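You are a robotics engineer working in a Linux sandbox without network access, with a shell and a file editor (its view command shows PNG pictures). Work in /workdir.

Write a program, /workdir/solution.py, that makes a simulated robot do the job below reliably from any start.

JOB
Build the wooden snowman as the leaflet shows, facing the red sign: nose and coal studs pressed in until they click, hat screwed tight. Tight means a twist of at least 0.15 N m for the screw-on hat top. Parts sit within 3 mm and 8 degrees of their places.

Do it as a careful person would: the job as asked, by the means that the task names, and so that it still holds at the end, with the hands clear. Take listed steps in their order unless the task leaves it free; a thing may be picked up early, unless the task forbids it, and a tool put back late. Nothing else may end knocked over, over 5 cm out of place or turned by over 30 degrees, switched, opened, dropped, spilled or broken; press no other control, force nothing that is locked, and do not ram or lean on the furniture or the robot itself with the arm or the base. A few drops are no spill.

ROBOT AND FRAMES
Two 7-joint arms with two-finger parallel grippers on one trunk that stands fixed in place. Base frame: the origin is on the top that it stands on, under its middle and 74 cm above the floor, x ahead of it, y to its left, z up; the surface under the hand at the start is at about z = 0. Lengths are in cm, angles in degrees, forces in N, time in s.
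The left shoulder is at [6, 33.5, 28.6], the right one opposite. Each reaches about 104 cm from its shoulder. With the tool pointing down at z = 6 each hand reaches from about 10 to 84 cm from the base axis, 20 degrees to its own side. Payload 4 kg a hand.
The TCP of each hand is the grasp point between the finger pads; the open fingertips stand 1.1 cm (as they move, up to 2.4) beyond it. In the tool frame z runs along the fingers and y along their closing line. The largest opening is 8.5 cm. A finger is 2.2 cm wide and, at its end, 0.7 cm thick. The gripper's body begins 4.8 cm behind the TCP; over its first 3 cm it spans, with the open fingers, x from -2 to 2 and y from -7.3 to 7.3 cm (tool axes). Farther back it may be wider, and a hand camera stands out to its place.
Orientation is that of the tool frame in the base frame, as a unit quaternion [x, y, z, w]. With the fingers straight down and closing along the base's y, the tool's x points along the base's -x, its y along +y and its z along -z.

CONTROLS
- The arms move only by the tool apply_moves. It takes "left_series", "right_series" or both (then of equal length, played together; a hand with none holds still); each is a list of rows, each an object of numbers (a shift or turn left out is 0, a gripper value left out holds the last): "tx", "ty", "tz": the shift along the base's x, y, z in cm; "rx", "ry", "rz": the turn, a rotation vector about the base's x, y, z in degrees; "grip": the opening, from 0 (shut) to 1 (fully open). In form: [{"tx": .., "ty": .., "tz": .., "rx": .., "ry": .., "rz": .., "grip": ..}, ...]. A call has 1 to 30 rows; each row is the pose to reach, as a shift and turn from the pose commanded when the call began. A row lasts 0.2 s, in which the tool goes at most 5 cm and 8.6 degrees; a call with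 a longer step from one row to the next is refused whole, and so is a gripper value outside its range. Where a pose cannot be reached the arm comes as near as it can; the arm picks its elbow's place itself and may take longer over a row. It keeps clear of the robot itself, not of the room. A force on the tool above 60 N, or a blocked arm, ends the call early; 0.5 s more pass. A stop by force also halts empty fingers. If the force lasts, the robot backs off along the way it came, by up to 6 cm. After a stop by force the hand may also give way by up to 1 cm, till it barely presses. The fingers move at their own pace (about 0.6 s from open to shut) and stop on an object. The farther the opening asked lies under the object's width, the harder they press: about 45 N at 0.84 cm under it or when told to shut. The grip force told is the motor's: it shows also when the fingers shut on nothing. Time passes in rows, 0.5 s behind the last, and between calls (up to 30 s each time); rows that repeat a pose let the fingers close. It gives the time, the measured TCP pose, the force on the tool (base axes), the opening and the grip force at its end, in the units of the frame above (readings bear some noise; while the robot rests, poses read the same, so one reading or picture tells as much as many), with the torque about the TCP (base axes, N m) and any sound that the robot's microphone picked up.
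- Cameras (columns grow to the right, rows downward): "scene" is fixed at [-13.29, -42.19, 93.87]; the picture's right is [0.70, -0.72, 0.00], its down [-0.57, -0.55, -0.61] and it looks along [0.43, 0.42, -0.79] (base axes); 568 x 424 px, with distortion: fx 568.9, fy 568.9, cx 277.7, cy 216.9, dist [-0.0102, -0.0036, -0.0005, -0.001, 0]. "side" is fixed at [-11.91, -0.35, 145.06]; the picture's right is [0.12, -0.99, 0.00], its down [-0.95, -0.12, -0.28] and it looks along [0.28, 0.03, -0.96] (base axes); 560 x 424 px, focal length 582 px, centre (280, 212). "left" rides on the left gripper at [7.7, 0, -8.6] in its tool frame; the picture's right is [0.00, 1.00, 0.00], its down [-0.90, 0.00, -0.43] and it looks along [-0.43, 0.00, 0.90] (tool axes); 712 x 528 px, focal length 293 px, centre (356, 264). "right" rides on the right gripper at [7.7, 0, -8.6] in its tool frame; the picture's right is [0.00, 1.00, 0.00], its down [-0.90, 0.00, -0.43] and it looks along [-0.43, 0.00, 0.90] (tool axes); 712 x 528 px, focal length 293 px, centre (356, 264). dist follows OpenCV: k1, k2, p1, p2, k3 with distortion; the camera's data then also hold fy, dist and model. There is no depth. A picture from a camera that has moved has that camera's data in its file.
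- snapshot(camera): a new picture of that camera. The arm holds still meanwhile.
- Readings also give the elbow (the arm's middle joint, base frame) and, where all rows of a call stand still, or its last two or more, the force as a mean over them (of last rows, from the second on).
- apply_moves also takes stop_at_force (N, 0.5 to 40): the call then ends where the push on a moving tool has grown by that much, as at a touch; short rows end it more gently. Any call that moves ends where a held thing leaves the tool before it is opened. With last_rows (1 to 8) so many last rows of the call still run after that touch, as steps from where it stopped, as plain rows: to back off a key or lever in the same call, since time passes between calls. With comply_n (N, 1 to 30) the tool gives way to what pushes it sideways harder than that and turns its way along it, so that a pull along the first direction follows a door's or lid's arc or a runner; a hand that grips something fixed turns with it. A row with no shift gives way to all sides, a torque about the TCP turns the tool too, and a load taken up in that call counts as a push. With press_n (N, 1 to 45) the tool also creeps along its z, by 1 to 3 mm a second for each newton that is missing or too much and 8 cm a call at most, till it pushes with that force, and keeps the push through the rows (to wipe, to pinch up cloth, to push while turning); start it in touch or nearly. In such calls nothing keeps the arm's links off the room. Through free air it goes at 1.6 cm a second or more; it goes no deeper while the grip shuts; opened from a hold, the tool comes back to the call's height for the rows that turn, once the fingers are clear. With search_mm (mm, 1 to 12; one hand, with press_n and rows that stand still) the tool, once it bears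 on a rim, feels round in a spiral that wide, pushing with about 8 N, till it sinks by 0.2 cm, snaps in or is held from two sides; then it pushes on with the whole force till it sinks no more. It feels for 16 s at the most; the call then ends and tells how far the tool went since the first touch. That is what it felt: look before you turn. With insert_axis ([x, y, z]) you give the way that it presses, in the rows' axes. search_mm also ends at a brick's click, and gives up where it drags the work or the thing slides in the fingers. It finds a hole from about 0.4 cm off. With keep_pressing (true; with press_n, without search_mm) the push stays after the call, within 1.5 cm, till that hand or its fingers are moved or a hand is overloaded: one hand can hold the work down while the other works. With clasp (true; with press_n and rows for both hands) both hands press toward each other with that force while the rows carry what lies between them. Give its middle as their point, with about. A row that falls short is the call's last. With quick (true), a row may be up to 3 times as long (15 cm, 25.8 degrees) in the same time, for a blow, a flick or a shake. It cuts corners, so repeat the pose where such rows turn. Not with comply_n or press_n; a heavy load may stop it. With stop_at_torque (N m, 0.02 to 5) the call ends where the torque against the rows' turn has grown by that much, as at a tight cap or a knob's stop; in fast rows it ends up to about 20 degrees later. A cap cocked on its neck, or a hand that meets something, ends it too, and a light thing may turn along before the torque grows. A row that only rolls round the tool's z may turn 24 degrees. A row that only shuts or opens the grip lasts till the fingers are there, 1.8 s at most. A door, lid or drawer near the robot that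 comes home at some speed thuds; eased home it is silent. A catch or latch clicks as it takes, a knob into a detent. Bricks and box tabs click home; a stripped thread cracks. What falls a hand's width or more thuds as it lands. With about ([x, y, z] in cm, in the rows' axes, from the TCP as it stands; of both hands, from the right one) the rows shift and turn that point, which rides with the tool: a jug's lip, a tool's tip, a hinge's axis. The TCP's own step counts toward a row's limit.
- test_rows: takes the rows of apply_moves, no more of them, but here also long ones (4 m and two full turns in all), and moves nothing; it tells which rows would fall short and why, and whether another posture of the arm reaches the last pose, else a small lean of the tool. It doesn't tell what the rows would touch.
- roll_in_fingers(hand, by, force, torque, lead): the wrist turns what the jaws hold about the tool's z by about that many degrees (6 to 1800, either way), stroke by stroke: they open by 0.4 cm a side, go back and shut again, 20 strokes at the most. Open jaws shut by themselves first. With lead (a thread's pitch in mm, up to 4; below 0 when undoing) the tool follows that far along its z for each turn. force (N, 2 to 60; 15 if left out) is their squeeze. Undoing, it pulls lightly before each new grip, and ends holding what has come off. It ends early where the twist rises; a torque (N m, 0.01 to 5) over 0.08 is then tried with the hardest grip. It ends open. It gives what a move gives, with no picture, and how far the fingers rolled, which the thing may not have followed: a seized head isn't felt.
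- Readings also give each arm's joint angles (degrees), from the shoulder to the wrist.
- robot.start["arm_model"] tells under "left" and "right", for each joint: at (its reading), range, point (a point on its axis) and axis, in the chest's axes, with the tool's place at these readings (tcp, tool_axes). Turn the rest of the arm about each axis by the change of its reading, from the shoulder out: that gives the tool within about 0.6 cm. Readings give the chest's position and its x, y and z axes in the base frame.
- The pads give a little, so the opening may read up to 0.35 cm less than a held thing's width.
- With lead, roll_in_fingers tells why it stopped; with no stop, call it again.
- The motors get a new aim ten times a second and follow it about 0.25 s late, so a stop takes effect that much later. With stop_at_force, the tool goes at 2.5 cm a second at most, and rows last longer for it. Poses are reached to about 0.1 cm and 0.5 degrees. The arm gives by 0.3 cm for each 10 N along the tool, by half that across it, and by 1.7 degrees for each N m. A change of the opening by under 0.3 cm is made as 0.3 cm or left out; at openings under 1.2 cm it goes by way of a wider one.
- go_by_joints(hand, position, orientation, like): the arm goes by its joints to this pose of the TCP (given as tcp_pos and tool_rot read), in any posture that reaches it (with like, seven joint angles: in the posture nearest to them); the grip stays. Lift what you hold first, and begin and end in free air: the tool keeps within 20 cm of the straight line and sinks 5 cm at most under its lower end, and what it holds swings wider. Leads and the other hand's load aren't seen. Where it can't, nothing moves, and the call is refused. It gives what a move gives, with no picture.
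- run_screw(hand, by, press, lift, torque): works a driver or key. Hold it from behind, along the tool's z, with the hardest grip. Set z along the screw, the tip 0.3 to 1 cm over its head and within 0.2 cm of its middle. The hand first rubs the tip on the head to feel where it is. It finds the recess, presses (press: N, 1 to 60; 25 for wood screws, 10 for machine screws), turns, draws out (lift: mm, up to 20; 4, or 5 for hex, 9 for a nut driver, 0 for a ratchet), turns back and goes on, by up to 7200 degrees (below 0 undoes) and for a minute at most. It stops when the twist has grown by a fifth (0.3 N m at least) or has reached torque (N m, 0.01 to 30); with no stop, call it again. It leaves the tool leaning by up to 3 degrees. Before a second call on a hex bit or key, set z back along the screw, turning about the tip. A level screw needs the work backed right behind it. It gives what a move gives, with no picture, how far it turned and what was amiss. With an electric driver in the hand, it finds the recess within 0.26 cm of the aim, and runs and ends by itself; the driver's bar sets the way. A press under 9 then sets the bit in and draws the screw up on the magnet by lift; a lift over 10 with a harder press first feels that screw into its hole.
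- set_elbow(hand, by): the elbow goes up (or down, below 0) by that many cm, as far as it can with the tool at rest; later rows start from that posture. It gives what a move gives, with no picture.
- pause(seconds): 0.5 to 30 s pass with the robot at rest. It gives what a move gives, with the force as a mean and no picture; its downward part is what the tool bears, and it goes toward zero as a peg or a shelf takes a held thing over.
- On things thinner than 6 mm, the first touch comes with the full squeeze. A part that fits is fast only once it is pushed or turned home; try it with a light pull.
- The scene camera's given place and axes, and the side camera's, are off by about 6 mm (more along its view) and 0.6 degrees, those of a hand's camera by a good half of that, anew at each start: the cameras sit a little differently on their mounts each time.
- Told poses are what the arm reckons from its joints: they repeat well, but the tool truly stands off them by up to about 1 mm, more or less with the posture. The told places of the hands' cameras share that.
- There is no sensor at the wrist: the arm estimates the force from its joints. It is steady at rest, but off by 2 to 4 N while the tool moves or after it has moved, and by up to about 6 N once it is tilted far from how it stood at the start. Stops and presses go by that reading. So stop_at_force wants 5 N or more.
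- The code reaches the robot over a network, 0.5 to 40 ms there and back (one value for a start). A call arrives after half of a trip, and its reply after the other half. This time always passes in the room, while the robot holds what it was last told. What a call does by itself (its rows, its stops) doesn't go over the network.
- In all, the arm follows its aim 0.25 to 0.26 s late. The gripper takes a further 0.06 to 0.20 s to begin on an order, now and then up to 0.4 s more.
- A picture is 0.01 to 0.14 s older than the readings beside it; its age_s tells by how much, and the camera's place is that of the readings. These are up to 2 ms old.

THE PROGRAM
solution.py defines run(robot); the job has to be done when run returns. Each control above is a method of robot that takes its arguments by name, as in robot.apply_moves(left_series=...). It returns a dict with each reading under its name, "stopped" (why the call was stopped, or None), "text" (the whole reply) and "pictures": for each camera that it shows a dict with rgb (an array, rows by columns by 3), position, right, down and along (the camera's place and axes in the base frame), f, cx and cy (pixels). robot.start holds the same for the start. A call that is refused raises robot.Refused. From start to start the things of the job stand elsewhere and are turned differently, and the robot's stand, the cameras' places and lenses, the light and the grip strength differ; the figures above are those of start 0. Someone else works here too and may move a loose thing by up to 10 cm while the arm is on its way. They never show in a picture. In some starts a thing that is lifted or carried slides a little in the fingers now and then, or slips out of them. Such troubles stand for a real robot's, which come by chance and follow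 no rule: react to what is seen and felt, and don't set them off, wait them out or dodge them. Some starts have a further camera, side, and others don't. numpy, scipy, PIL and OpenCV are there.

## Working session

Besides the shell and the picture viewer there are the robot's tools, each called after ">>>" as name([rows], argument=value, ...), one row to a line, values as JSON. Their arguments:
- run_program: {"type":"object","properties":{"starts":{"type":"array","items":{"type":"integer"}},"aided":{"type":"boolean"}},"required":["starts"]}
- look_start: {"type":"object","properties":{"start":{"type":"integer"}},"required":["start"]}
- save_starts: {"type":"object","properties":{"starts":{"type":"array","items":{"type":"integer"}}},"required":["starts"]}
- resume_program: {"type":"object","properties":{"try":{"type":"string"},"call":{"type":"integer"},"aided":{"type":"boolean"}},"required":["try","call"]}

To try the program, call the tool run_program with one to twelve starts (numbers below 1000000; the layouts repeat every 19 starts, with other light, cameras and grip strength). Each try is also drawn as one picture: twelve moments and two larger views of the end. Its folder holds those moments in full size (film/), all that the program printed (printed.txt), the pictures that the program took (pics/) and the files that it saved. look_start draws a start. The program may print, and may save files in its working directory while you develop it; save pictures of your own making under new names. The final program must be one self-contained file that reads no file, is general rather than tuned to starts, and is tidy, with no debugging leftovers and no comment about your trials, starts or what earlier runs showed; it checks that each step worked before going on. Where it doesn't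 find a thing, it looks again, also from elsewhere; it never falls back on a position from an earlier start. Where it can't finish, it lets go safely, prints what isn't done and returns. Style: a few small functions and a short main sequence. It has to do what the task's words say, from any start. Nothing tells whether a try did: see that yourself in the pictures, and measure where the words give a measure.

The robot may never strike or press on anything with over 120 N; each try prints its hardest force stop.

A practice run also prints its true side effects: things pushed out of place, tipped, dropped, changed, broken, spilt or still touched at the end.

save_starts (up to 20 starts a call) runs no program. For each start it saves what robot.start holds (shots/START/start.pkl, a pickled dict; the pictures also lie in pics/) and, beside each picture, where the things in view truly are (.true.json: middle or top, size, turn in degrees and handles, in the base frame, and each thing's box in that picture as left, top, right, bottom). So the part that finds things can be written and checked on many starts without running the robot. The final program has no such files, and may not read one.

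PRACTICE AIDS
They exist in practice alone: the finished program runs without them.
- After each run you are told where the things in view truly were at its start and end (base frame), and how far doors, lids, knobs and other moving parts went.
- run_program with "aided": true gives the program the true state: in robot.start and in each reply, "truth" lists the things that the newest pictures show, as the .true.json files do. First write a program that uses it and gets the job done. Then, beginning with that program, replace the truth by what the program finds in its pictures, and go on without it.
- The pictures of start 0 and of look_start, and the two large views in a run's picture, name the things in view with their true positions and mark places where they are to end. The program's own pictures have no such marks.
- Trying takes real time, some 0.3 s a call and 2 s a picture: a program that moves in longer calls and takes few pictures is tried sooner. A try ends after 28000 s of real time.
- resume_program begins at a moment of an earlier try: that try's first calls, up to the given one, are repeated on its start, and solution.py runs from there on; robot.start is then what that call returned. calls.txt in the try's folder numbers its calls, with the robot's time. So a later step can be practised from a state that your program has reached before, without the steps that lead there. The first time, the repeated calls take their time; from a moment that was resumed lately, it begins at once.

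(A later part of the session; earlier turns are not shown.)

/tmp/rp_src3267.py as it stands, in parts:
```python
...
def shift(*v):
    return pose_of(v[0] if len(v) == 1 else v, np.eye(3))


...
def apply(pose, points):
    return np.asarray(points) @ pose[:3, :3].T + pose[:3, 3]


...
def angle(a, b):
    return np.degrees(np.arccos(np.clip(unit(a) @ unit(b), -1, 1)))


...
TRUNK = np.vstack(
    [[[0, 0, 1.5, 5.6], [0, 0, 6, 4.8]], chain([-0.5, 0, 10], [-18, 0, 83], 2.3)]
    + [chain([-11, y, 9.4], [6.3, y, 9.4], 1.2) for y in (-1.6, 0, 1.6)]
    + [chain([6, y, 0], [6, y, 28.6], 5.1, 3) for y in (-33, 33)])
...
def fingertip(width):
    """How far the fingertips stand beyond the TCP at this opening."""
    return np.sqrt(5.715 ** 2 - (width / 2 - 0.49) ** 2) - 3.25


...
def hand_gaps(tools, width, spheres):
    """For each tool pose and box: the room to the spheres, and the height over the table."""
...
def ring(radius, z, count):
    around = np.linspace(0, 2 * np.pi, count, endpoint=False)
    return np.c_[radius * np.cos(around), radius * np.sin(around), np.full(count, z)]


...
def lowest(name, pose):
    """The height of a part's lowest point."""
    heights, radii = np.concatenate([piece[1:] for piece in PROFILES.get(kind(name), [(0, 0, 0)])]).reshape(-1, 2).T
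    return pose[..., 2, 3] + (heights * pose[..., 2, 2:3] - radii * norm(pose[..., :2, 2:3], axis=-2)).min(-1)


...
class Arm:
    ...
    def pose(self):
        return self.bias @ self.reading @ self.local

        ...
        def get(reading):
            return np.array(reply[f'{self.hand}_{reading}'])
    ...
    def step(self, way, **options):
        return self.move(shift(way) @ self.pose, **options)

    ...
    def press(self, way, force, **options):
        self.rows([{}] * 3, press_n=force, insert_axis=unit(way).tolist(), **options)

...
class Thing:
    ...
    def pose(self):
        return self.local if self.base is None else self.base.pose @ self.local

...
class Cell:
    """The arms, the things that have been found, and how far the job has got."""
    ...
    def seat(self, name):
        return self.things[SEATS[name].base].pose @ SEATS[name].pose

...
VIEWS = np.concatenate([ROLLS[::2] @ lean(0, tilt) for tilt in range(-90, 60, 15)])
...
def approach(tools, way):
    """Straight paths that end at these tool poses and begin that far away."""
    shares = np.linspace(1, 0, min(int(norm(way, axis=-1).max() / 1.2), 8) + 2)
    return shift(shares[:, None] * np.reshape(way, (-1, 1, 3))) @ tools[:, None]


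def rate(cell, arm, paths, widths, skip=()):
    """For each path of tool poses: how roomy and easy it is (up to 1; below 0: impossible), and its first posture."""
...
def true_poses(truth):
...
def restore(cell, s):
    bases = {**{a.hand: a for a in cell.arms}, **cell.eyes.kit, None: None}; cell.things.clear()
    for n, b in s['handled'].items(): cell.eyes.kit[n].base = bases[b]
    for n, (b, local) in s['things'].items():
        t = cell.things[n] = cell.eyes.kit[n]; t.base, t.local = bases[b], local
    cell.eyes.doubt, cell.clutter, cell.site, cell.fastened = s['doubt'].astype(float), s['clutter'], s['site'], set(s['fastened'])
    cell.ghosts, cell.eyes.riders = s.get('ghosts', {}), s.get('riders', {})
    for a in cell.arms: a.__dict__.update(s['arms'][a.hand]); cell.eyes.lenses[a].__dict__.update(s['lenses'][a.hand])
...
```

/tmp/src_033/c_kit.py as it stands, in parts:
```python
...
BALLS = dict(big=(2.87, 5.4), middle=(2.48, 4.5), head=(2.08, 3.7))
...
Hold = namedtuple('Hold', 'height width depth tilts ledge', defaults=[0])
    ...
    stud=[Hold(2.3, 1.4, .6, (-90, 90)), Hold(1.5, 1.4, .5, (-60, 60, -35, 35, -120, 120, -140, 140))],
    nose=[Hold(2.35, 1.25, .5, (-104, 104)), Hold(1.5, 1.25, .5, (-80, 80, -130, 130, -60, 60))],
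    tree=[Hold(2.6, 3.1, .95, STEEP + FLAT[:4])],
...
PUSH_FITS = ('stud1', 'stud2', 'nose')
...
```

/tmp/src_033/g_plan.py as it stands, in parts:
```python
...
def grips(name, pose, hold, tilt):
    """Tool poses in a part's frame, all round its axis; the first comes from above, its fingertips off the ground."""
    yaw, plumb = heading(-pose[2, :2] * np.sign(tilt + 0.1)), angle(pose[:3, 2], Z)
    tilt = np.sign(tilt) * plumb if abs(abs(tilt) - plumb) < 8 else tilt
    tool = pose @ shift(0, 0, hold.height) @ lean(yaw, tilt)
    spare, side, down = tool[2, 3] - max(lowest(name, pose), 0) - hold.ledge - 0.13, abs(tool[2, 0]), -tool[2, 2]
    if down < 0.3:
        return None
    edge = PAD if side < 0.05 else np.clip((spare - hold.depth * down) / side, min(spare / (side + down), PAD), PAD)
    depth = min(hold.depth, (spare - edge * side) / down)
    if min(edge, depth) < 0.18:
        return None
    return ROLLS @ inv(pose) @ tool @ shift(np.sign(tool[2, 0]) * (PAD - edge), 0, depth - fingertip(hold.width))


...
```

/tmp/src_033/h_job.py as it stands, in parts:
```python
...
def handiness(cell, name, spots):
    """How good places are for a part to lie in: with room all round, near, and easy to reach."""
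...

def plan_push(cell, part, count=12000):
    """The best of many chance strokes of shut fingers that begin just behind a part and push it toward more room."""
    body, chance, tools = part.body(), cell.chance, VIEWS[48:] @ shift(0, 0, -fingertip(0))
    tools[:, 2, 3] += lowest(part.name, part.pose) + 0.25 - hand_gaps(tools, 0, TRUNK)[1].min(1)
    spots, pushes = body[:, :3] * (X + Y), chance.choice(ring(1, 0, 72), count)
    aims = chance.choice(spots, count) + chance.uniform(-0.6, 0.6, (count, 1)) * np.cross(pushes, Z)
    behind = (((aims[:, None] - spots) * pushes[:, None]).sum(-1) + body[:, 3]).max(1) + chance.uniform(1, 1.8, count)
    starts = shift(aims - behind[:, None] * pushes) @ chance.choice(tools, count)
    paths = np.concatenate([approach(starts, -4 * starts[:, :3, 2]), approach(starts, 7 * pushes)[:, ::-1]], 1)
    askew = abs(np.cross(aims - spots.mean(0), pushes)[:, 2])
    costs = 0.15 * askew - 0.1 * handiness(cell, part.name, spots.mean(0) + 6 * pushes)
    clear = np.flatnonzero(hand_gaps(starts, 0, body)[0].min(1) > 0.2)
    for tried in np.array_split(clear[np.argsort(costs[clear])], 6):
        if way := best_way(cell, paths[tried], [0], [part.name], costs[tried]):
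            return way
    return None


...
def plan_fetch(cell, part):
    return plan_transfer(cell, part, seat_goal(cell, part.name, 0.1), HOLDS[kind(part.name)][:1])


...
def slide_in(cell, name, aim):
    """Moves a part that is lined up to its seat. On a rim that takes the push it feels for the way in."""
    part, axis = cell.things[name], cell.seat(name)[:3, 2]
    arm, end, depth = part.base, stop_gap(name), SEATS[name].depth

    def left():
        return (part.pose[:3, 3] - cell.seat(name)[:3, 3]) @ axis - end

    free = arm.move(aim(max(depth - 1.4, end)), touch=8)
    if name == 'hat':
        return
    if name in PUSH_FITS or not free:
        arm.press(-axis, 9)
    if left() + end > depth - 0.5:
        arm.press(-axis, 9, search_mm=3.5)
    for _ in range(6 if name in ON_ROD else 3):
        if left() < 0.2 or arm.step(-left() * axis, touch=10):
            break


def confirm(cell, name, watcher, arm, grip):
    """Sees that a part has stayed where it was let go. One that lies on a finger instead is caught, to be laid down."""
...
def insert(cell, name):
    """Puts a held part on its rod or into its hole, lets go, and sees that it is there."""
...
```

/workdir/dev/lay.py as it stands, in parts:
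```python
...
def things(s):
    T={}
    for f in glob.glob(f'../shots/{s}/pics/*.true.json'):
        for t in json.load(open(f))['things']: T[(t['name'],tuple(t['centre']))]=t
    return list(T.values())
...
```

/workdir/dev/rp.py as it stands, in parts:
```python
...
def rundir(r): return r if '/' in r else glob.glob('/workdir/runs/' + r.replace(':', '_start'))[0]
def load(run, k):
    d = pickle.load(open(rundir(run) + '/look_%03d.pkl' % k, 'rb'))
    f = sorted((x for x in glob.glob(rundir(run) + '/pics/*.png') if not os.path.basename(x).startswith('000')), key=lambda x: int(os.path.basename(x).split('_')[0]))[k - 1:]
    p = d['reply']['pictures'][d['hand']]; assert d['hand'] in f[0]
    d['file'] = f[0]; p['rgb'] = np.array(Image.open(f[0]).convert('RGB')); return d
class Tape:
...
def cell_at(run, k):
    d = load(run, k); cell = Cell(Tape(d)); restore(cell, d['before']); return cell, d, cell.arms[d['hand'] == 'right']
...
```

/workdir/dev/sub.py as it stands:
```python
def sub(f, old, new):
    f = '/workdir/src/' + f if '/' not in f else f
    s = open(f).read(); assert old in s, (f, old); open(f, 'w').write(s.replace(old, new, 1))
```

```bash
cd /workdir; sed -n '199,214p;245,259p;288,303p' runs/033_start431/log.txt | cut -c1-220; echo ------; sed -n '862,884p' runs/033_start436/log.txt | cut -c1-220; echo -----; sed -n '30,70p' runs/033_start433/log.txt | grep -v go_by | cut -c1-260; grep -m3 -n 'stop_at_force' runs/033_start431/calls.txt | cut -c1-300
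```

```text
     err big*[-0.02  0.07 -0.06]1
[119] 254s apply l [31.15 17.15 22.11] F [-0.2  0.2  0.8] w 5.69 [ -7  19   1 122 -41  71 -35]    
[120] 255s apply l [31.17 17.17 21.85] F [-0.1  0.   1.3] w 5.69 [ -7  20   1 122 -41  71 -35] {'stop_at_force': 8}  stopped in row 1 (left hand): the force on the tool changed by as much as was asked; the c 
[121] 256s apply l [31.17 17.17 21.84] F [-0.7 -0.2  9. ] w 5.69 [ -7  20   1 122 -41  71 -34] {'press_n': 9}   
[122] 261s apply l [31.48 17.19 20.36] F [-0.1 -0.7  0.1] w 5.69 [ -7  22   1 122 -41  69 -33] {'press_n': 9, 'search_mm': 3.5} {'the left tool went since the first touch': [0.28, 0.01, -1.45]} stopped in row 3 (left han
[123] 262s apply l [31.46 17.19 20.34] F [-0.3 -0.9  0. ] w 5.69 [ -7  22   1 122 -41  69 -33] {'stop_at_force': 10}  stopped in row 1 (left hand): the force on the tool changed by as much as was asked; the c 
[124] 263s apply l [31.37 17.19 20.31] F [-1.  -1.2 -0.2] w 5.69 [ -7  22   1 122 -41  69 -33] {'stop_at_force': 10}  stopped in row 1 (left hand): the force on the tool changed by as much as was asked; the c 
[125] 264s apply l [31.35 17.19 20.3 ] F [-0.5 -0.8  0.9] w 5.69 [ -7  22   1 122 -41  69 -33] {'stop_at_force': 10}  stopped in row 1 (left hand): the force on the tool changed by as much as was asked; the c 
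[126] 265s apply l [31.41 17.16 20.32] F [-1.8 -0.2  2.7] w 5.69 [ -7  22   1 122 -41  69 -33] {'stop_at_force': 10}  stopped in row 1 (left hand): the force on the tool changed by as much as was asked; the c 
[127] 266s apply l [31.37 17.19 20.29] F [-1.  -0.3  1.8] w 5.69 [ -7  22   1 122 -41  69 -33] {'stop_at_force': 10}  stopped in row 1 (left hand): the force on the tool changed by as much as was asked; the c 
[128] 267s apply l [31.39 17.18 20.29] F [-1.8 -1.2  1.4] w 5.69 [ -7  22   1 122 -41  69 -33] {'stop_at_force': 10}  stopped in row 1 (left hand): the force on the tool changed by as much as was asked; the c 
[129] look 21 right
     err big*[-0.05  0.02  0.04]0
   offset [-0.27  0.14 15.24] 2.1
!! insert the big did not go in
[130] 270s apply l [31.25 17.34 24.14] F [-0.5 -0.1 -0.3] w 5.69 [ -7  17   1 120 -39  75 -38] {'stop_at_force': 9}   
[149] 300s apply l [30.44 16.99 22.08] F [-0.8 -0.9  0.3] w 5.69 [ -7  18   1 123 -40  71 -35]    
[150] 301s apply l [30.48 17.   21.83] F [-0.6  0.2  1.1] w 5.69 [ -7  19   1 123 -41  70 -35] {'stop_at_force': 8}  stopped in row 1 (left hand): the force on the tool changed by as much as was asked; the c 
[151] 302s apply l [30.6  17.01 21.66] F [ 1.4 -0.6  5.2] w 5.69 [ -7  19   1 123 -41  70 -34] {'press_n': 9}   
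[152] 306s apply l [30.72 17.02 20.41] F [ 0.  -0.9  1.4] w 5.69 [ -7  21   1 123 -41  69 -33] {'press_n': 9, 'search_mm': 3.5} {'the left tool went since the first touch': [0.11, -0.01, -1.26]} stopped in row 3 (left ha
[153] 307s apply l [30.69 17.02 20.37] F [-1.6  0.   0.4] w 5.69 [ -7  21   1 123 -41  69 -33] {'stop_at_force': 10}  stopped in row 1 (left hand): the force on the tool changed by as much as was asked; the c 
[154] 308s apply l [30.62 17.02 20.37] F [-1.3  0.1  0.1] w 5.69 [ -7  21   1 124 -41  68 -33] {'stop_at_force': 10}  stopped in row 1 (left hand): the force on the tool changed by as much as was asked; the c 
[155] 309s apply l [30.63 17.   20.37] F [-1.  -0.1 -0.2] w 5.69 [ -7  21   1 123 -41  68 -33] {'stop_at_force': 10}  stopped in row 1 (left hand): the force on the tool changed by as much as was asked; the c 
[156] 310s apply l [30.65 16.99 20.37] F [ 0.  -0.5  0.5] w 5.69 [ -7  21   1 123 -41  68 -33] {'stop_at_force': 10}  stopped in row 1 (left hand): the force on the tool changed by as much as was asked; the c 
[157] 311s apply l [30.69 17.02 20.32] F [-1.3 -0.1  2.5] w 5.69 [ -7  21   1 123 -41  68 -33] {'stop_at_force': 10}  stopped in row 1 (left hand): the force on the tool changed by as much as was asked; the c 
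[158] 312s apply l [30.68 17.02 20.3 ] F [-1.6  0.   1.4] w 5.69 [ -7  21   1 123 -41  68 -33] {'stop_at_force': 10}  stopped in row 1 (left hand): the force on the tool changed by as much as was asked; the c 
[159] look 28 right
     err big*[0.05 0.08 0.05]1
   offset [-0.31  0.12 15.25] 0.4
!! insert the big did not go in
[160] 314s apply l [31.02 17.13 24.04] F [ 0.9 -0.1 -0.4] w 5.69 [ -7  17   1 120 -39  75 -38] {'stop_at_force': 9}   
[178] look 34 left
     err big*[ 0.03 -0.09 -0.13]-0
[179] 341s apply l [29.76 17.02 22.13] F [-0.5 -1.5  0. ] w 5.69 [ -6  15   1 125 -41  68 -35]    
[180] 343s apply l [29.84 17.03 20.53] F [ 1.3 -2.   0.3] w 5.69 [ -6  17   1 126 -42  65 -33] {'stop_at_force': 8}   
[181] 344s apply l [29.81 16.99 19.98] F [-0.6 -0.4 -1.9] w 5.69 [ -6  18   1 127 -42  64 -31] {'stop_at_force': 10}  stopped in row 1 (left hand): the force on the tool changed by as much as was asked; the c 
[182] 345s apply l [29.81 17.   19.97] F [-0.6  0.  -1.6] w 5.69 [ -6  18   1 127 -42  64 -32] {'stop_at_force': 10}  stopped in row 1 (left hand): the force on the tool changed by as much as was asked; the c 
[183] 346s apply l [29.75 16.96 19.97] F [-1.3 -1.2  0.6] w 5.69 [ -6  18   1 127 -42  64 -32] {'stop_at_force': 10}  stopped in row 1 (left hand): the force on the tool changed by as much as was asked; the c 
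[184] 347s apply l [29.74 17.01 19.91] F [-1.  -1.1 -0.1] w 5.69 [ -6  18   1 127 -42  64 -32] {'stop_at_force': 10}  stopped in row 1 (left hand): the force on the tool changed by as much as was asked; the c 
[185] 348s apply l [29.79 16.95 19.63] F [-1.6 -1.5 -0.2] w 5.69 [ -6  18   1 127 -42  64 -32] {'stop_at_force': 10}  stopped in row 1 (left hand): the force on the tool changed by as much as was asked; the c 
[186] 349s apply l [29.83 16.99 18.63] F [-0.5 -0.5 -2.8] w 5.69 [ -6  20   1 128 -43  62 -30] {'stop_at_force': 10}  stopped in row 1 (left hand): the force on the tool changed by as much as was asked; the c 
[187] look 35 right
     see stand  1 0.92 0.00 209 0.44
     err stand[-0.56  0.49 -0.26]1 big*[ 0.47 -0.4   0.14]0
   offset [-0.49  0.92 13.43] 0.8
!! insert the big did not go in
[188] 352s apply l [30.3  17.06 24.07] F [ 0.7 -0.8 -0.8] w 5.69 [ -6  13   1 123 -40  71 -38] {'stop_at_force': 9}   
------
[557] look 91 left middle
     see stand * 1 0.96 0.00 120 0.85
     see middle * 1 0.95 0.01 45 0.98
     err middle[0.09 0.01 0.05]0 stud2*[ 0.16  0.32 -0.14]2
[558] look 92 right
     err stud2*[ 0.17  0.3  -0.17]2
[559] 1236s apply r [27.3   9.58 10.32] F [ 0.4 -1.9  0. ] w 1.36 [ 25  54  -3 130  76 -66  97]    
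>> hold_stand
   way to hold the stand left 0.87 z [ 0.05 -0.57 -0.82] x [-0.07  0.82 -0.57]
[560] 1240s go_by l [28.68 25.12 15.05] F [2.2 0.7 2.3] w 0.0 [ -27   31    8  135  -46   64 -110] dq 0   
[561] 1242s go_by l [31.3  15.89 26.16] F [2.9 1.2 1.4] w 0.0 [ -5  -2  -3 129 -42  58 -68] dq 3   
[562] 1245s apply l [31.45 13.67 22.87] F [ 3.2 -0.1  2.5] w 0.0 [ -2   3  -6 133 -48  49 -66] {'stop_at_force': 8}   
[563] 1246s apply l [31.56 13.66 22.35] F [-1.5  3.9 34.1] w 0.0 [ -2   4  -6 133 -49  49 -64] {'press_n': 38}   
[564] 1247s apply r [27.84  9.76 10.34] F [-1.1 -1.8 -0.2] w 1.36 [ 25  54  -3 128  78 -66  94] {'stop_at_force': 8}  stopped in row 2 (right hand): the force on the tool changed by as much as was asked; the  
[565] 1248s apply r [27.84  9.83 10.34] F [-6.6 -6.2  0.7] w 1.36 [ 25  54  -3 127  78 -66  93] {'press_n': 9}   
[566] 1257s apply r [28.47 10.39 10.13] F [-1.7 -1.7 -2.1] w 1.36 [ 24  54  -4 125  79 -64  91] {'press_n': 9, 'search_mm': 3.5} {'the right tool went since the first touch': [0.63, 0.56, -0.2]} stopped in row 3 (right h
[567] look 93 right
     err stud2*[ 0.27  0.52 -0.18]2
   offset [ 0.21 -0.53  0.05] 1.5
!! insert the stud did not go in
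[568] 1259s apply r [25.63  9.1  10.15] F [-1.1 -1.1 -1.9] w 1.36 [ 24  54  -4 131  76 -66  98] {'stop_at_force': 9}   
[569] 1260s apply l [31.46 13.7  23.01] F [3.2 0.3 1.9] w 0.0 [ -2   3  -6 132 -47  50 -66]    
[570] 1262s apply l [31.3  15.94 26.14] F [2.3 1.  2.2] w 0.0 [ -5  -1  -3 129 -42  58 -69]    
-----
[25] look 5 right
   way to look there right -0.48 z [ 0. -0. -1.] x [-0.97  0.26 -0.  ]
[28] look 6 right
   locate stand -0.5
   locate board 9.2
   locate leaflet 13.0
   locate big 7.1
   locate middle 3.2
   locate head 5.8
   locate middle 3.2
   locate head 6.0
   locate middle 7.0
   locate brim 1.0 1.3 1.0 -0.2
   locate scarf 7.2 4.1
   locate hat 4.0 2.8
   locate tree 5.1 3.2 2.0
   locate broom 3.8 1.5
   locate twig1 2.8 0.7
   locate twig2 2.8 0.7
   locate nose 3.1 2.6 0.5
   locate stud1 2.9 2.1 0.8
   locate stud2 2.2 2.0 0.8
!! search the stand is not in sight
>> search stand
>> survey
   way to look there right 1.01 z [ 0. -0. -1.] x [-0.87  0.5  -0.  ]
[31] look 7 right
     err nose[0.13 0.05 0.17]6
   way to look there right 0.8 z [-0.25  0.07 -0.97] x [-0.93  0.25  0.26]
[34] look 8 right
     err nose[0.13 0.04 0.16]6
   way to look there right 0.98 z [ 0.  0. -1.] x [-1.  0. -0.]
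```

```bash
cd /workdir; cat dev/t40.py; cat dev/dry.py | head -80; cat dev/log.py | head -90
```

```text
import rp
from rp import *
# t40.py run name looks... : find a fallen part, then plan for it
run,name=sys.argv[1:3]; ks=list(map(int,sys.argv[3:]))
rp.log=lambda *a:None
cell,d,arm=cell_at(run,ks[0])
for k in ks:
    d=load(run,k)
    try: cell.eyes.look(feed(cell,d))
    except Trouble as e: print(e)
cell.eyes.forget(name); cell.eyes.find(len(ks),1.5); part=cell.things[name]
print('found',apply(part.pose,MIDDLE[kind(name)]*Z),part.pose[:3,2],'stand',cell.things['stand'].pose[:3,3])
for a in cell.arms: a.way_out=None
t=time.time(); p=plan_fetch(cell,part); print('fetch',p and p[0].value)
for i,goal in enumerate(rests(cell,name)):
    p=plan_transfer(cell,part,goal,HOLDS[kind(name)])
    if p: break
print('aside',i,p and (p[0].value,p[2].height,p[0].path[-1][:3,2]),'%.1fs'%(time.time()-t))
for i in range(1):
    t=time.time(); w=plan_push(cell,part)
    print('push',w and (w.arm.hand,round(w.value,2),apply(w.path[0],(4+fingertip(0))*Z),w.path[-1][:3,3]-apply(w.path[0],4*Z),w.path[-1][:3,2],w.path[-1][:3,0]),'%.1fs'%(time.time()-t))
import sys, json, glob, numpy as np, os
sys.path.insert(0, '/workdir/dev')
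src = ''.join(open(f).read() + '\n' for f in sorted(glob.glob('/workdir/src/[a-z]_*.py'))) + open('/workdir/dev/log.py').read()
SRC = f'/tmp/dry_src{os.getpid()}.py'; open(SRC, 'w').write(src)
exec(compile(src, SRC, 'exec'))
def layout(s):
    T = {}
    for f in glob.glob(f'/workdir/shots/{s}/pics/*.true.json'):
        for t in json.load(open(f))['things']: T[(t['name'], tuple(t['centre']))] = t
    L = list(T.values()); names = [t['name'] for t in L]
    tw = [np.array(t['centre'][:2]) for t in L if t['name'] == 'twig arm']; br = [t for t in L if t['name'] == 'toy broom']
    if 'peg board' not in names:
        a = br[0]['yaw']; c = np.array(br[0]['centre'][:2]) - (turn(Z, a)[:2, :2] @ [8, 2.8])
        L.append(dict(name='peg board', centre=[*c, .9], yaw=a, tilt=0, foot_top_z=[0, 1.8]))
    if 'snowman leaflet' not in names: L.append(dict(name='snowman leaflet', centre=[57, 12, 13.3], yaw=-90, tilt=0, foot_top_z=[0, 26.5]))
    for n, k in (('coal stud', 2), ('carrot nose', 1), ('screw-on hat top', 1), ('little fir tree', 1), ('top hat brim', 1)):
        for i in range(k - names.count(n)): L.append(dict(name=n, centre=[22 + 8 * i + (len(n) % 3) * 0, -30 - len(n) % 7, .65 if n[0] == 'c' else 1], yaw=30, tilt={'coal stud': 90, 'carrot nose': 104}.get(n, 0), foot_top_z=[0, 1]))
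    return L
class Fake:
    class Refused(Exception): pass
    def __init__(s, lay):
        import pickle
        st = pickle.load(open(f'/workdir/shots/{lay}/start.pkl', 'rb')); s.t = 0
        s.T = {h: pose_of(np.array(st[h + '_tcp_pos']), Rotation.from_quat(st[h + '_tool_rot']).as_matrix()) for h in SIDE}
        s.q = {h: np.array(st[h + '_joint angles']) for h in SIDE}; s.w = {h: 8.5 for h in SIDE}
        s.truth = layout(lay); s.start = s.reply(); s.cell = None
    def reply(s, **kw):
        r = dict(t=s.t, stopped=None, text='', truth=s.truth)
        for h in SIDE:
            r.update({h + '_tcp_pos': s.T[h][:3, 3].tolist(), h + '_tool_rot': Rotation.from_matrix(s.T[h][:3, :3]).as_quat(), h + '_joint angles': s.q[h], h + '_gripper_width': s.w[h], h + '_gripper_force': 0, h + '_contact_force': [0, 0, 0], h + '_torque': [0, 0, 0]})
        r.update(kw); return r
    def apply_moves(s, left_series=None, right_series=None, **kw):
        h = 'left' if left_series else 'right'; rows = left_series or right_series; r = rows[-1]; ex = {}
        d = np.array([r.get(k, 0) for k in ('tx', 'ty', 'tz')]); w = [r.get(k, 0) for k in ('rx', 'ry', 'rz')]
        s.t += .5 + max(.2 * len(rows), norm(d) / 2.5 if 'stop_at_force' in kw else 0)
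        s.T[h] = pose_of(s.T[h][:3, 3] + d, Rotation.from_rotvec(w, degrees=True).as_matrix() @ s.T[h][:3, :3])
        q = nearest_posture(h, s.T[h], s.q[h])
        if q is None: log('UNREACHABLE')
        else: s.q[h] = q
        if 'grip' in r:
            s.w[h] = r['grip'] * 8.5; f = sys._getframe(); 
            while f and f.f_code.co_name not in ('take', 'click_in', 'straighten', 'reach', 'back_out'): f = f.f_back
            if f and 'hold' in f.f_locals and r['grip'] == 0: s.w[h] = f.f_locals['hold'].width
            if f and f.f_code.co_name == 'click_in': s.w[h] = f.f_locals['span']; ex = dict(heard='snap')
        return s.reply(**ex)
    def go_by_joints(s, hand, position, orientation, like):
        s.t += .9 + abs(s.q[hand] - like).max() / 50
        s.T[hand] = pose_of(np.array(position), Rotation.from_quat(orientation).as_matrix()); s.q[hand] = np.array(like); return s.reply()
    def roll_in_fingers(s, hand, **kw): s.t += 60; s.w[hand] = 4.2; return s.reply(stopped='torque asked')
def dry_look(s, arm, *expected):
    s.cell.robot.robot.t += .2; log('snap '); s.doubt = s.doubt * 0 + np.diag(np.diag(s.doubt) * (np.diag(s.doubt) > 225))
def dry_find(s, count, enough=0):
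    for n, T, tr in true_poses(s.cell.robot.robot.truth):
        for m in ([n + '1', n + '2'] if n in ('stud', 'twig') else [n]):
            if m not in s.cell.things:
                if m in NUDGED: T = shift((NUDGED.pop(m) - s.kit[m].local[:3, 3]) * [1, 1, 0]) @ s.kit[m].local
                s.put(m, None, T, False); break
NUDGED = {}
_nudge = nudge
def nudge(cell, name):
    _nudge(cell, name); a = [a for a in cell.arms if a.way_out][0]; p = apply(a.pose, fingertip(0) * Z); NUDGED[name] = p + 1.6 * unit((p - cell.eyes.lost[name]) * [1, 1, 0])
def dry_orient(s, ball, count): s.reset(ball); return True
def clutter(cell, pictures): return np.array([[62, 50, 4, 6], [*apply(cell.things['leaflet'].pose, 18 * Y) + 1000 * X + 30 * Z, 1000]])
Eyes.look, Eyes.find, Eyes.orient = dry_look, dry_find, dry_orient
def hops(L):
    import re
    return max([float(m) for m in re.findall(r'LOADED (\S+)', L)] + [0])
_drive = drive
def drive(cell, arm, corners):
    t = time.process_time(); n = cell.robot.n; top = 0; hop = arm.hop
    def spy(p, q):
        nonlocal top; top = max(top, p[2, 3]); hop(p, q)
    arm.hop = spy
    try: _drive(cell, arm, corners)
    finally: del arm.hop
    if cell.load(arm): log('LOADED %.0f' % top, cell.load(arm).name, cell.robot.n - n, '%.1fs' % (time.process_time() - t))
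if __name__ == '__main__':
    for lay in map(int, sys.argv[1:]):
        LOGFILE = f'/tmp/dry_{lay}.txt'; open(LOGFILE, 'w'); t0 = time.time()
        f = Fake(lay); print('== layout', lay); MOST_STEPS = 60; MOST_SETBACKS = 4

# ================================================================ DEV ONLY
import pickle, time, os
np.set_printoptions(precision=2, suppress=True, linewidth=220)
NAMES = {'snowman stand': 'stand', 'big snowball': 'big', 'middle snowball': 'middle', 'snowman head': 'head', 'knitted scarf ring': 'scarf', 'top hat brim': 'brim', 'twig arm': 'twig', 'little fir tree': 'tree', 'toy broom': 'broom', 'screw-on hat top': 'hat', 'carrot nose': 'nose', 'coal stud': 'stud', 'peg board': 'board', 'snowman leaflet': 'leaflet'}
MIDDLE = dict(stud=1, nose=1.8, twig=3.05, broom=4.4, tree=3.55, hat=1.2, brim=.55, scarf=.45, big=2.7, middle=2.25, head=1.85, stand=9.3, board=.9)
def true_poses(truth):
    P = []
    for t in truth:
        n = NAMES.get(t['name'])
        if not n: continue
        c = np.array(t['centre'], float); a = t['yaw']
        if n in ('stand', 'big', 'middle', 'head'): T = shift(c[0], c[1], t['foot_top_z'][0]) @ turn(Z, a - 90)
        elif n == 'stud': T = shift(c) @ turn(Z, a + 180) @ turn(Y, 180 - t['tilt']) @ shift(0, 0, -1)
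        elif n == 'nose': T = shift(c) @ turn(Z, a) @ turn(Y, t['tilt']) @ shift(0, 0, -1.8)
        elif n == 'leaflet': T = shift(c[0], c[1], 0) @ turn(Z, a) @ shift(0, -9.65, 0)
        else: T = shift(c[0], c[1], t['foot_top_z'][0]) @ turn(Z, a)
        P.append((n, T, t))
    return P
LOGFILE = 'log.txt'
def log(*a):
    open(LOGFILE, 'a').write(' '.join(str(x) for x in a) + '\n')
class Spy:
    def __init__(s, robot):
        s.robot, s.n, s.start, s.Refused, s.last = robot, 0, robot.start, robot.Refused, robot.start
    def __getattr__(s, name):
        def call(**kw):
            s.n += 1
            try: r = getattr(s.robot, name)(**kw)
            except s.Refused as e:
                log(f'[{s.n}] {name} REFUSED {e}'); raise
            s.last = r
            if name == 'snapshot': return r
            h = kw.get('hand') or ('left' if 'left_series' in kw else 'right'); g = lambda k: np.array(r[h + '_' + k])
            opt = {k: v for k, v in kw.items() if k in ('stop_at_force', 'press_n', 'search_mm', 'by', 'stop_at_torque')}
            if 'like' in kw: opt = 'dq %d' % abs(g('joint angles') - kw['like']).max()
            ex = {k: v for k, v in r.items() if not k.startswith(('left_', 'right_', 'chest', 'left joints', 'right joints', 'stopped', 'stops so')) and k not in ('text', 'truth', 'pictures', 't')}
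            log(f"[{s.n}] {r['t']:.0f}s", name[:5], h[0], g('tcp_pos'), 'F', g('contact_force'), 'w', g('gripper_width'), g('joint angles').round().astype(int), opt or '', ex or '', (r['stopped'] or '')[:90], 'REACH' if 'out of reach' in r['text'] else '')
            return r
        return call
def traced(f):
    def g(cell, *a, **k):
        log('>>', f.__name__, *[x for x in a if isinstance(x, str)])
        try: return f(cell, *a, **k)
        except Trouble as e:
            if not hasattr(e, 'told'): log('!!', f.__name__, e)
            e.told = 1; raise
    g.__name__ = f.__name__
    return g
for _n in 'survey search face inspect take put_down set_aside set_up fetch insert straighten click_in hold_stand screw_tight clear_away nudge'.split():
    if _n in globals(): globals()[_n] = traced(globals()[_n])
_plan_transfer = plan_transfer
def plan_transfer(cell, part, goal, holds):
    t = time.process_time(); p = _plan_transfer(cell, part, goal, holds)
    log('   plan', part.name, part.pose[:3, 3], goal.pose[:3, 3], None if p is None else (p[0].arm.hand, round(float(p[0].value), 2), 'h', p[2].height, 'tilt %.0f' % angle(-p[1][:3, 2], Z), 'cam', 'low' if p[1][2, 0] < 0 else 'high'), '%.1fs' % (time.process_time() - t))
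    return p
_reach = reach
def reach(cell, way, width, purpose):
    if way: log('   way', purpose, way.arm.hand, round(float(way.value), 2), 'z', way.path[-1][:3, 2], 'x', way.path[-1][:3, 0])
    return _reach(cell, way, width, purpose)
def state_of(cell):
    key = lambda b: getattr(b, 'hand', None) or getattr(b, 'name', None)
    return dict(things={n: (key(t.base), t.local) for n, t in cell.things.items()}, handled={n: key(t.base) for n, t in cell.eyes.kit.items()}, doubt=cell.eyes.doubt.astype(np.float32), clutter=cell.clutter, site=cell.site, fastened=set(cell.fastened), ghosts=dict(cell.ghosts), riders=dict(cell.eyes.riders),
                arms={a.hand: dict(local=a.local, bias=a.bias, held_width=a.held_width, way_out=a.way_out, course=a.course, attempts=a.attempts) for a in cell.arms}, lenses={l.name: dict(local=l.local, table=l.table, joints=l.joints) for l in cell.eyes.lenses.values()})
def restore(cell, s):
    bases = {**{a.hand: a for a in cell.arms}, **cell.eyes.kit, None: None}; cell.things.clear()
    for n, b in s['handled'].items(): cell.eyes.kit[n].base = bases[b]
    for n, (b, local) in s['things'].items():
        t = cell.things[n] = cell.eyes.kit[n]; t.base, t.local = bases[b], local
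    cell.eyes.doubt, cell.clutter, cell.site, cell.fastened = s['doubt'].astype(float), s['clutter'], s['site'], set(s['fastened'])
    cell.ghosts, cell.eyes.riders = s.get('ghosts', {}), s.get('riders', {})
    for a in cell.arms: a.__dict__.update(s['arms'][a.hand]); cell.eyes.lenses[a].__dict__.update(s['lenses'][a.hand])
def errors(cell, truth):
    E = {}
    for m, t in cell.things.items():
        C = [(apply(t.pose, MIDDLE[n] * Z) - tr['centre'], T, tr) for n, T, tr in true_poses(truth) if n == kind(m) and n in MIDDLE]
        if C:
            d, T, tr = min(C, key=lambda c: norm(c[0]))
            if norm(d) < 2.5 or kind(m) not in ('stud', 'twig') or len(C) > 1:
                E[m] = d, (heading(t.pose[:, 0]) - heading(T[:, 0]) + 180) % 360 - 180 if m in ('stand', *BALLS) else angle(t.pose[:3, 2], Z) - (180 - tr['tilt'] if kind(m) == 'stud' else tr['tilt'])
    return E
_look = Eyes.look
OPS, DEPTH = [], [0]
def recorded(f):
    def g(s, *a, **k):
        if not DEPTH[0]: OPS.append((f.__name__, [('node', getattr(x, 'hand', None) or x.name) if isinstance(x, (Arm, Thing)) else x for x in a], k))
        DEPTH[0] += 1
        try: return f(s, *a, **k)
        finally: DEPTH[0] -= 1
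    return g
```

```bash
cd /workdir/dev; export OMP_NUM_THREADS=1; cat > t61.py <<'E'
import rp
from rp import *
rp.log=lambda *a:None
run,name=sys.argv[1:3]
for k in map(int,sys.argv[3:]):
    d=pickle.load(open(rundir(run)+'/look_%03d.pkl'%k,'rb'))
    cell=Cell(Tape(d)); restore(cell,d['before'])
    for n,T,t in true_poses(d['reply']['truth']):
        if n in (name,'stand'): print(k,n,t['centre'],'tilt',t['tilt'],'yaw',t['yaw'], 'model axis',cell.things[n].pose[:3,2] if n in cell.things else None, t.get('foot_top_z'))
E
python t61.py 033:431 big 12 13 14 15 19 21 22 26 28 33 35 | cut -c1-200; sed -n 140,170p ../runs/033_start431/log.txt | cut -c1-200
```

```text
12 stand [31.0, 16.7, 9.3] tilt 0 yaw -67.0 model axis [0.   0.01 1.  ] [0.0, 18.6]
12 big [34.2, 35.9, 2.7] tilt 90 yaw -90.0 model axis [ 0. -0.  1.] [0.0, 5.4]
13 stand [31.0, 16.7, 9.3] tilt 0 yaw -67.0 model axis [0.   0.01 1.  ] [0.0, 18.6]
13 big [34.2, 35.9, 2.7] tilt 90 yaw -90.0 model axis [ 0. -0.  1.] [0.0, 5.4]
14 stand [31.0, 16.7, 9.3] tilt 0 yaw -67.0 model axis [0.   0.01 1.  ] [0.0, 18.6]
14 big [34.2, 35.9, 2.7] tilt 90 yaw -90.0 model axis [0. 0. 1.] [0.0, 5.4]
15 stand [31.0, 16.7, 9.3] tilt 0 yaw -67.0 model axis [0.   0.01 1.  ] [0.0, 18.6]
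15 big [31.0, 17.1, 23.5] tilt 85 yaw -67.0 model axis [0.   0.01 1.  ] [20.4, 26.6]
19 stand [31.0, 16.7, 9.3] tilt 0 yaw -67.0 model axis [0.   0.01 1.  ] [0.0, 18.6]
19 big [31.0, 16.7, 22.0] tilt 83 yaw -67.0 model axis [0.   0.01 1.  ] [18.8, 25.1]
21 stand [30.9, 16.7, 9.4] tilt 0 yaw -66.0 model axis [0.   0.01 1.  ] [0.0, 18.7]
21 big [31.3, 16.8, 19.8] tilt 83 yaw -67.0 model axis [0.   0.01 1.  ] [16.7, 23.0]
22 stand [30.3, 16.6, 9.3] tilt 0 yaw -67.0 model axis [0.   0.01 1.  ] [0.0, 18.6]
22 big [30.8, 16.9, 23.5] tilt 85 yaw -67.0 model axis [-0.  0.  1.] [20.4, 26.6]
26 stand [30.3, 16.6, 9.3] tilt 0 yaw -67.0 model axis [0.   0.01 1.  ] [0.0, 18.6]
26 big [30.3, 16.6, 22.0] tilt 83 yaw -67.0 model axis [0.   0.01 1.  ] [18.8, 25.1]
28 stand [30.2, 16.6, 9.4] tilt 0 yaw -66.0 model axis [0.   0.01 1.  ] [0.0, 18.7]
28 big [30.5, 16.6, 19.8] tilt 83 yaw -68.0 model axis [0. 0. 1.] [16.7, 23.0]
33 stand [29.7, 16.5, 9.3] tilt 0 yaw -67.0 model axis [0.   0.01 1.  ] [0.0, 18.6]
33 big [29.7, 16.7, 22.1] tilt 86 yaw -66.0 model axis [-0.  0.  1.] [19.0, 25.1]
35 stand [29.3, 16.8, 9.6] tilt 3 yaw -66.0 model axis [0.   0.01 1.  ] [-0.1, 19.4]
35 big [29.7, 16.6, 18.1] tilt 87 yaw -66.0 model axis [0. 0. 1.] [15.1, 21.1]
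>> fetch big
>> face big
   way to look there left 0.26 z [ 0.18 -0.68 -0.71] x [ 0.18 -0.68  0.71]
[82] 196s go_by l [28.73 25.28 18.5 ] F [ 0.1 -0.5  1.2] w 1.61 [ 24  -2  -2 135   8  44 144] dq 5   
[83] 198s go_by l [27.97 31.76 14.57] F [-0.1 -0.6  0.5] w 1.61 [ -6   9 -15 134   7  44 142] dq 1   
[84] 200s go_by l [25.29 36.37 11.32] F [ 0.3 -0.3  1.8] w 1.61 [-30  19 -22 134   6  44 140] dq 0   
[85] 202s go_by l [22.35 38.75  8.89] F [-0.3 -1.4  1.4] w 1.61 [-55  29 -29 133   5  44 138] dq 1   
[86] 204s go_by l [20.69 39.69  7.79] F [ 0.4 -1.2  0.7] w 1.61 [-79  39 -35 133   4  43 136] dq 1   
[87] 205s go_by l [20.57 41.    8.03] F [ 0.  -1.   1.1] w 1.61 [-104   49  -42  133    3   43  135] dq 1   
[88] 206s go_by l [20.54 40.95  6.58] F [ 0.2 -2.1  1.8] w 1.61 [-102   52  -41  133    4   41  135] dq 1   
[89] look 13 left big
     see big * 1 0.92 0.04 118 1.00
     err big[-0.16  0.1   0.01]-0
   orient big 0.95 0.75 [0.35 0.31 0.  ]
   plan big [34.06 36.   -0.  ] [30.85 16.91  1.99] ('left', 0.91, 'h', 2.7, 'tilt 42', 'cam', 'low') 0.8s
>> take big
   way to the big left 0.91 z [-0.48 -0.46 -0.74] x [ 0.54  0.52 -0.67]
[90] 211s go_by l [22.77 42.73  5.53] F [-0.3 -1.2  0.2] w 1.61 [-82  50 -29 122  -1  51 100] dq 1   
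[91] 213s go_by l [26.61 43.74  5.5 ] F [-0.4 -0.4  0.1] w 1.61 [-63  50 -19 112  -6  60  63] dq 1   
[92] 216s go_by l [32.   43.22  6.65] F [-1.  -0.6  0.2] w 1.61 [-43  49  -9 102 -10  70  25] dq 1   
[93] 218s go_by l [38.22 39.99  9.09] F [-0.2  0.2 -0.1] w 1.61 [-24  49   0  92 -13  80 -12] dq 0   
[94] 220s apply l [38.22 39.99  9.08] F [-0.2  0.2 -0.1] w 7.15 [-24  49   0  92 -13  80 -12]    
[95] look 14 left big
     see big * 1 0.75 0.20 97 0.95
     err big[-0.13  0.11 -0.  ]-1
[96] 221s apply l [37.79 39.49  8.41] F [-0.3 -0.7  1. ] w 7.15 [-24  49   0  93 -14  79 -12]    
[97] 224s apply l [34.46 36.25  3.2 ] F [-0.3 -0.6  1.3] w 7.15 [-23  52   0 102 -15  66 -10] {'stop_at_force': 12}   
[98] 225s apply l [34.46 36.26  3.22] F [-0.3 -0.7  1.2] w 7.15 [-23  52   0 102 -15  66 -10]    
[99] 227s apply l [34.46 36.27  3.23] F [-0.3 -0.7  1.5] w 5.71 [-23  52   0 102 -15  66 -10]    
[100] 228s apply l [34.47 36.34  6.75] F [-0.8  0.3  0. ] w 5.71 [-22  48   0 102 -15  71 -12]    
>> insert big
```

```bash
cd /workdir/dev; export OMP_NUM_THREADS=1; cat > /tmp/e1.py <<'E'
import sys; sys.path.insert(0,'/workdir/dev')
from sub import sub
sub('g_plan.py', "if abs(abs(tilt) - plumb) < 8 else tilt", "if abs(abs(tilt) - plumb) < (12 if name in PUSH_FITS else 8) else tilt")
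sub('c_kit.py', "nose=[Hold(2.35, 1.25, .5, (-104, 104))", "nose=[Hold(2.35, 1.25, .5, (-98, 98))")
sub('h_job.py', """    clear = np.flatnonzero(hand_gaps(starts, 0, body)[0].min(1) > 0.2)
    for tried in np.array_split(clear[np.argsort(costs[clear])], 6):
""", """    gaps = np.array([hand_gaps(shift(far * pushes) @ starts, 0, body)[0].min(1) for far in (0, 1.5, 2.5, 3.5)])
    useful = np.flatnonzero((gaps[0] > 0.2) & (gaps.min(0) < -0.25))
    for tried in np.array_split(useful[np.argsort(costs[useful])], 6):
""")
sub('h_job.py', '''    """Moves a part that is lined up to its seat. On a rim that takes the push it feels for the way in."""
''', '''    """Moves a part that is lined up to its seat. On a rim it feels for the way in; a ball that binds is pushed on."""
''')
sub('h_job.py', """        if left() < 0.2 or arm.step(-left() * axis, touch=10):
            break
""", """        if left() < 0.2 or arm.step(-left() * axis, touch=10):
            break
        if name in BALLS and 1 < left() < depth - 0.8:
            arm.press(-axis, 20)
""")
E
python /tmp/e1.py; cat > t62.py <<'E'
import rp
from rp import *
rp.log=lambda *a:None
cell,d,arm=cell_at('033:435',119)
part=cell.things['nose']; print('nose tilt',angle(part.pose[:3,2],Z))
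for a in cell.arms: a.way_out=None
p=plan_fetch(cell,part); print('fetch',p and (p[0].value,p[0].path[-1][:3,2]))
for k in (129,135,140):
    cell,d,arm=cell_at('033:435',k)
    if 'nose' not in cell.things: print(k,'no nose'); continue
    part=cell.things['nose']; print(k,apply(part.pose,1.8*Z),part.pose[:3,2])
    for a in cell.arms: a.way_out=None
    t=time.time(); w=plan_push(cell,part)
    print('push',w and (w.arm.hand,round(w.value,2),apply(w.path[0],(4+fingertip(0))*Z),w.path[-1][:3,3]-apply(w.path[0],4*Z),w.path[-1][:3,2],w.path[-1][:3,0]),'%.1fs'%(time.time()-t))
E
python t62.py; grep -n 'look 1[12][0-9]' ../runs/033_start435/log.txt | cut -c1-80 | tr '\n' ';'
```

```text
nose tilt 88.81209182599439
fetch (np.float64(0.6583217551353235), array([ 0., -0., -1.]))
129 [ 5.57 -2.43  0.54] [ 0.4   0.92 -0.01]
push None 3.3s
135 [ 5.64 -2.26  0.63] [ 0.4   0.91 -0.15]
push None 3.7s
140 no nose
1190:[673] look 110 right;1194:[675] look 111 left middle;1200:[676] look 112 right;1204:[678] look 113 left middle;1211:[679] look 114 right;1226:[690] look 115 right;1234:[695] look 116 right stud2;1253:[707] look 117 right stud2;1266:[716] look 118 right stud2;1282:[724] look 119 right nose;1298:[734] look 120 right;1303:[737] look 121 right;1312:[740] look 122 right nose;1328:[749] look 123 right;1333:[752] look 124 right;1338:[755] look 125 right;1349:[764] look 126 left;1356:[769] look 127 left;1363:[774] look 128 left;1438:[777] look 129 left nose;
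```

```bash
cd /workdir/dev; export OMP_NUM_THREADS=1; cat > t63.py <<'E'
import rp
from rp import *
rp.log=lambda *a:None
cell,d,arm=cell_at('033:435',129)
part=cell.things['nose']
for a in cell.arms: a.way_out=None
count=60000
body, chance, tools = part.body(), cell.chance, VIEWS[48:] @ shift(0, 0, -fingertip(0))
tools[:, 2, 3] += lowest(part.name, part.pose) + 0.25 - hand_gaps(tools, 0, TRUNK)[1].min(1)
spots, pushes = body[:, :3] * (X + Y), chance.choice(ring(1, 0, 72), count)
aims = chance.choice(spots, count) + chance.uniform(-0.6, 0.6, (count, 1)) * np.cross(pushes, Z)
behind = (((aims[:, None] - spots) * pushes[:, None]).sum(-1) + body[:, 3]).max(1) + chance.uniform(1, 1.8, count)
starts = shift(aims - behind[:, None] * pushes) @ chance.choice(tools, count)
paths = np.concatenate([approach(starts, -4 * starts[:, :3, 2]), approach(starts, 7 * pushes)[:, ::-1]], 1)
gaps = np.array([hand_gaps(shift(far * pushes) @ starts, 0, body)[0].min(1) for far in (0, 1.5, 2.5, 3.5)])
print(body)
for pen in (0.2,0,-.1,-.25):
    u=np.flatnonzero((gaps[0]>.2)&(gaps.min(0)<pen))
    tr=np.min([hand_gaps(paths[u,i],0,TRUNK)[0].min(1) for i in range(paths.shape[1])],0)
    v=u[tr>.1]
    print(pen,len(u),len(v),[ (rate(cell,a,paths[v],[0],['nose'])[0]>0).sum() for a in cell.arms] if len(v) else 0)
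    if pen<0:
        for i in v[:8]: print('   ',pushes[i],starts[i,:3,2],starts[i,:3,0],gaps[:,i])
print({n:t.pose[:3,3].round(1).tolist() for n,t in cell.things.items() if t.base is None})
E
python t63.py
```

```text
[[ 4.96 -3.81  0.56  0.3 ]
 [ 5.06 -3.58  0.56  0.3 ]
 [ 5.16 -3.35  0.56  0.3 ]
 [ 5.53 -2.51  0.54  0.62]
 [ 5.79 -1.93  0.54  0.48]
 [ 6.04 -1.35  0.53  0.29]]
0.2 38293 84 [np.int64(60), np.int64(30)]
0 37511 35 [np.int64(25), np.int64(13)]
-0.1 36760 6 [np.int64(3), np.int64(3)]
    [0.5  0.87 0.  ] [-0.75  0.43 -0.5 ] [-0.43  0.25  0.87] [ 0.68  0.03 -0.14 -0.14]
    [-0.57 -0.82  0.  ] [-0.84  0.22 -0.5 ] [-0.48  0.13  0.87] [ 1.04  0.4   0.1  -0.12]
    [0.5  0.87 0.  ] [-0.87  0.   -0.5 ] [-0.5   0.    0.87] [ 0.24  0.06 -0.15  0.21]
    [0.5  0.87 0.  ] [-0.43  0.75 -0.5 ] [-0.25  0.43  0.87] [ 1.04  0.33  0.01 -0.12]
    [-0.17 -0.98  0.  ] [-0.75 -0.43 -0.5 ] [-0.43 -0.25  0.87] [ 1.12  0.28 -0.04 -0.19]
    [-0.42 -0.91  0.  ] [-0.84 -0.22 -0.5 ] [-0.48 -0.13  0.87] [ 1.43  0.58  0.08 -0.19]
-0.25 35077 0 0
{'stand': [31.8, 8.0, 0.0], 'board': [36.2, -15.3, 0.0], 'leaflet': [48.7, 13.5, 0.0], 'tree': [22.0, -11.9, 0.0], 'broom': [39.2, -23.1, 0.4], 'twig1': [38.7, -7.2, 0.4], 'twig2': [38.8, -12.2, 0.4], 'nose': [4.8, -4.1, 0.6]}
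```

```bash
cd /workdir/dev; export OMP_NUM_THREADS=1; cat > /tmp/e2.py <<'E'
import sys; sys.path.insert(0,'/workdir/dev')
from sub import sub
sub('h_job.py', "def plan_push(cell, part, count=12000):", "def plan_push(cell, part, count=40000):")
sub('h_job.py', """    askew = abs(np.cross(aims - spots.mean(0), pushes)[:, 2])
    costs = 0.15 * askew - 0.1 * handiness(cell, part.name, spots.mean(0) + 6 * pushes)
    gaps = np.array([hand_gaps(shift(far * pushes) @ starts, 0, body)[0].min(1) for far in (0, 1.5, 2.5, 3.5)])
    useful = np.flatnonzero((gaps[0] > 0.2) & (gaps.min(0) < -0.25))
    for tried in np.array_split(useful[np.argsort(costs[useful])], 6):
""", """    gaps = np.array([hand_gaps(shift(far * pushes) @ starts, 0, body)[0].min(1) for far in (0, 1.5, 2.5, 3.5)])
    askew = abs(np.cross(aims - spots.mean(0), pushes)[:, 2])
    costs = 0.15 * askew + np.maximum(gaps.min(0), -0.4) - 0.1 * handiness(cell, part.name, spots.mean(0) + 6 * pushes)
    useful = np.flatnonzero((gaps[0] > 0.2) & (gaps.min(0) < -0.1))
    for tried in np.array_split(useful[np.argsort(costs[useful])], 15):
""")
E
python /tmp/e2.py; /usr/bin/time -v python t62.py 2>&1 | egrep -v '^\s' ; /usr/bin/time -v python t62.py 2>&1 | grep Maximum; grep -n 'nudge' ../runs/03[23]_start*/log.txt | head -20
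```

```text
bash: line 403: /usr/bin/time: No such file or directory
../runs/032_start419/log.txt:929:>> nudge nose
../runs/032_start419/log.txt:1066:>> nudge nose
../runs/032_start421/log.txt:1023:>> nudge stud2
../runs/032_start424/log.txt:205:>> nudge tree
../runs/032_start424/log.txt:1269:>> nudge nose
../runs/032_start426/log.txt:1066:>> nudge stud2
../runs/032_start427/log.txt:1129:>> nudge nose
../runs/032_start427/log.txt:1130:!! nudge there is no way to get at the nose
../runs/033_start435/log.txt:1077:>> nudge stud2
../runs/033_start435/log.txt:1434:>> nudge nose
../runs/033_start435/log.txt:1526:>> nudge nose
../runs/033_start435/log.txt:1635:>> nudge nose
../runs/033_start435/log.txt:1754:>> nudge nose
../runs/033_start435/log.txt:1892:>> nudge nose
../runs/033_start435/log.txt:1999:>> nudge nose
../runs/033_start438/log.txt:969:>> nudge nose
../runs/033_start438/log.txt:1102:>> nudge nose
```

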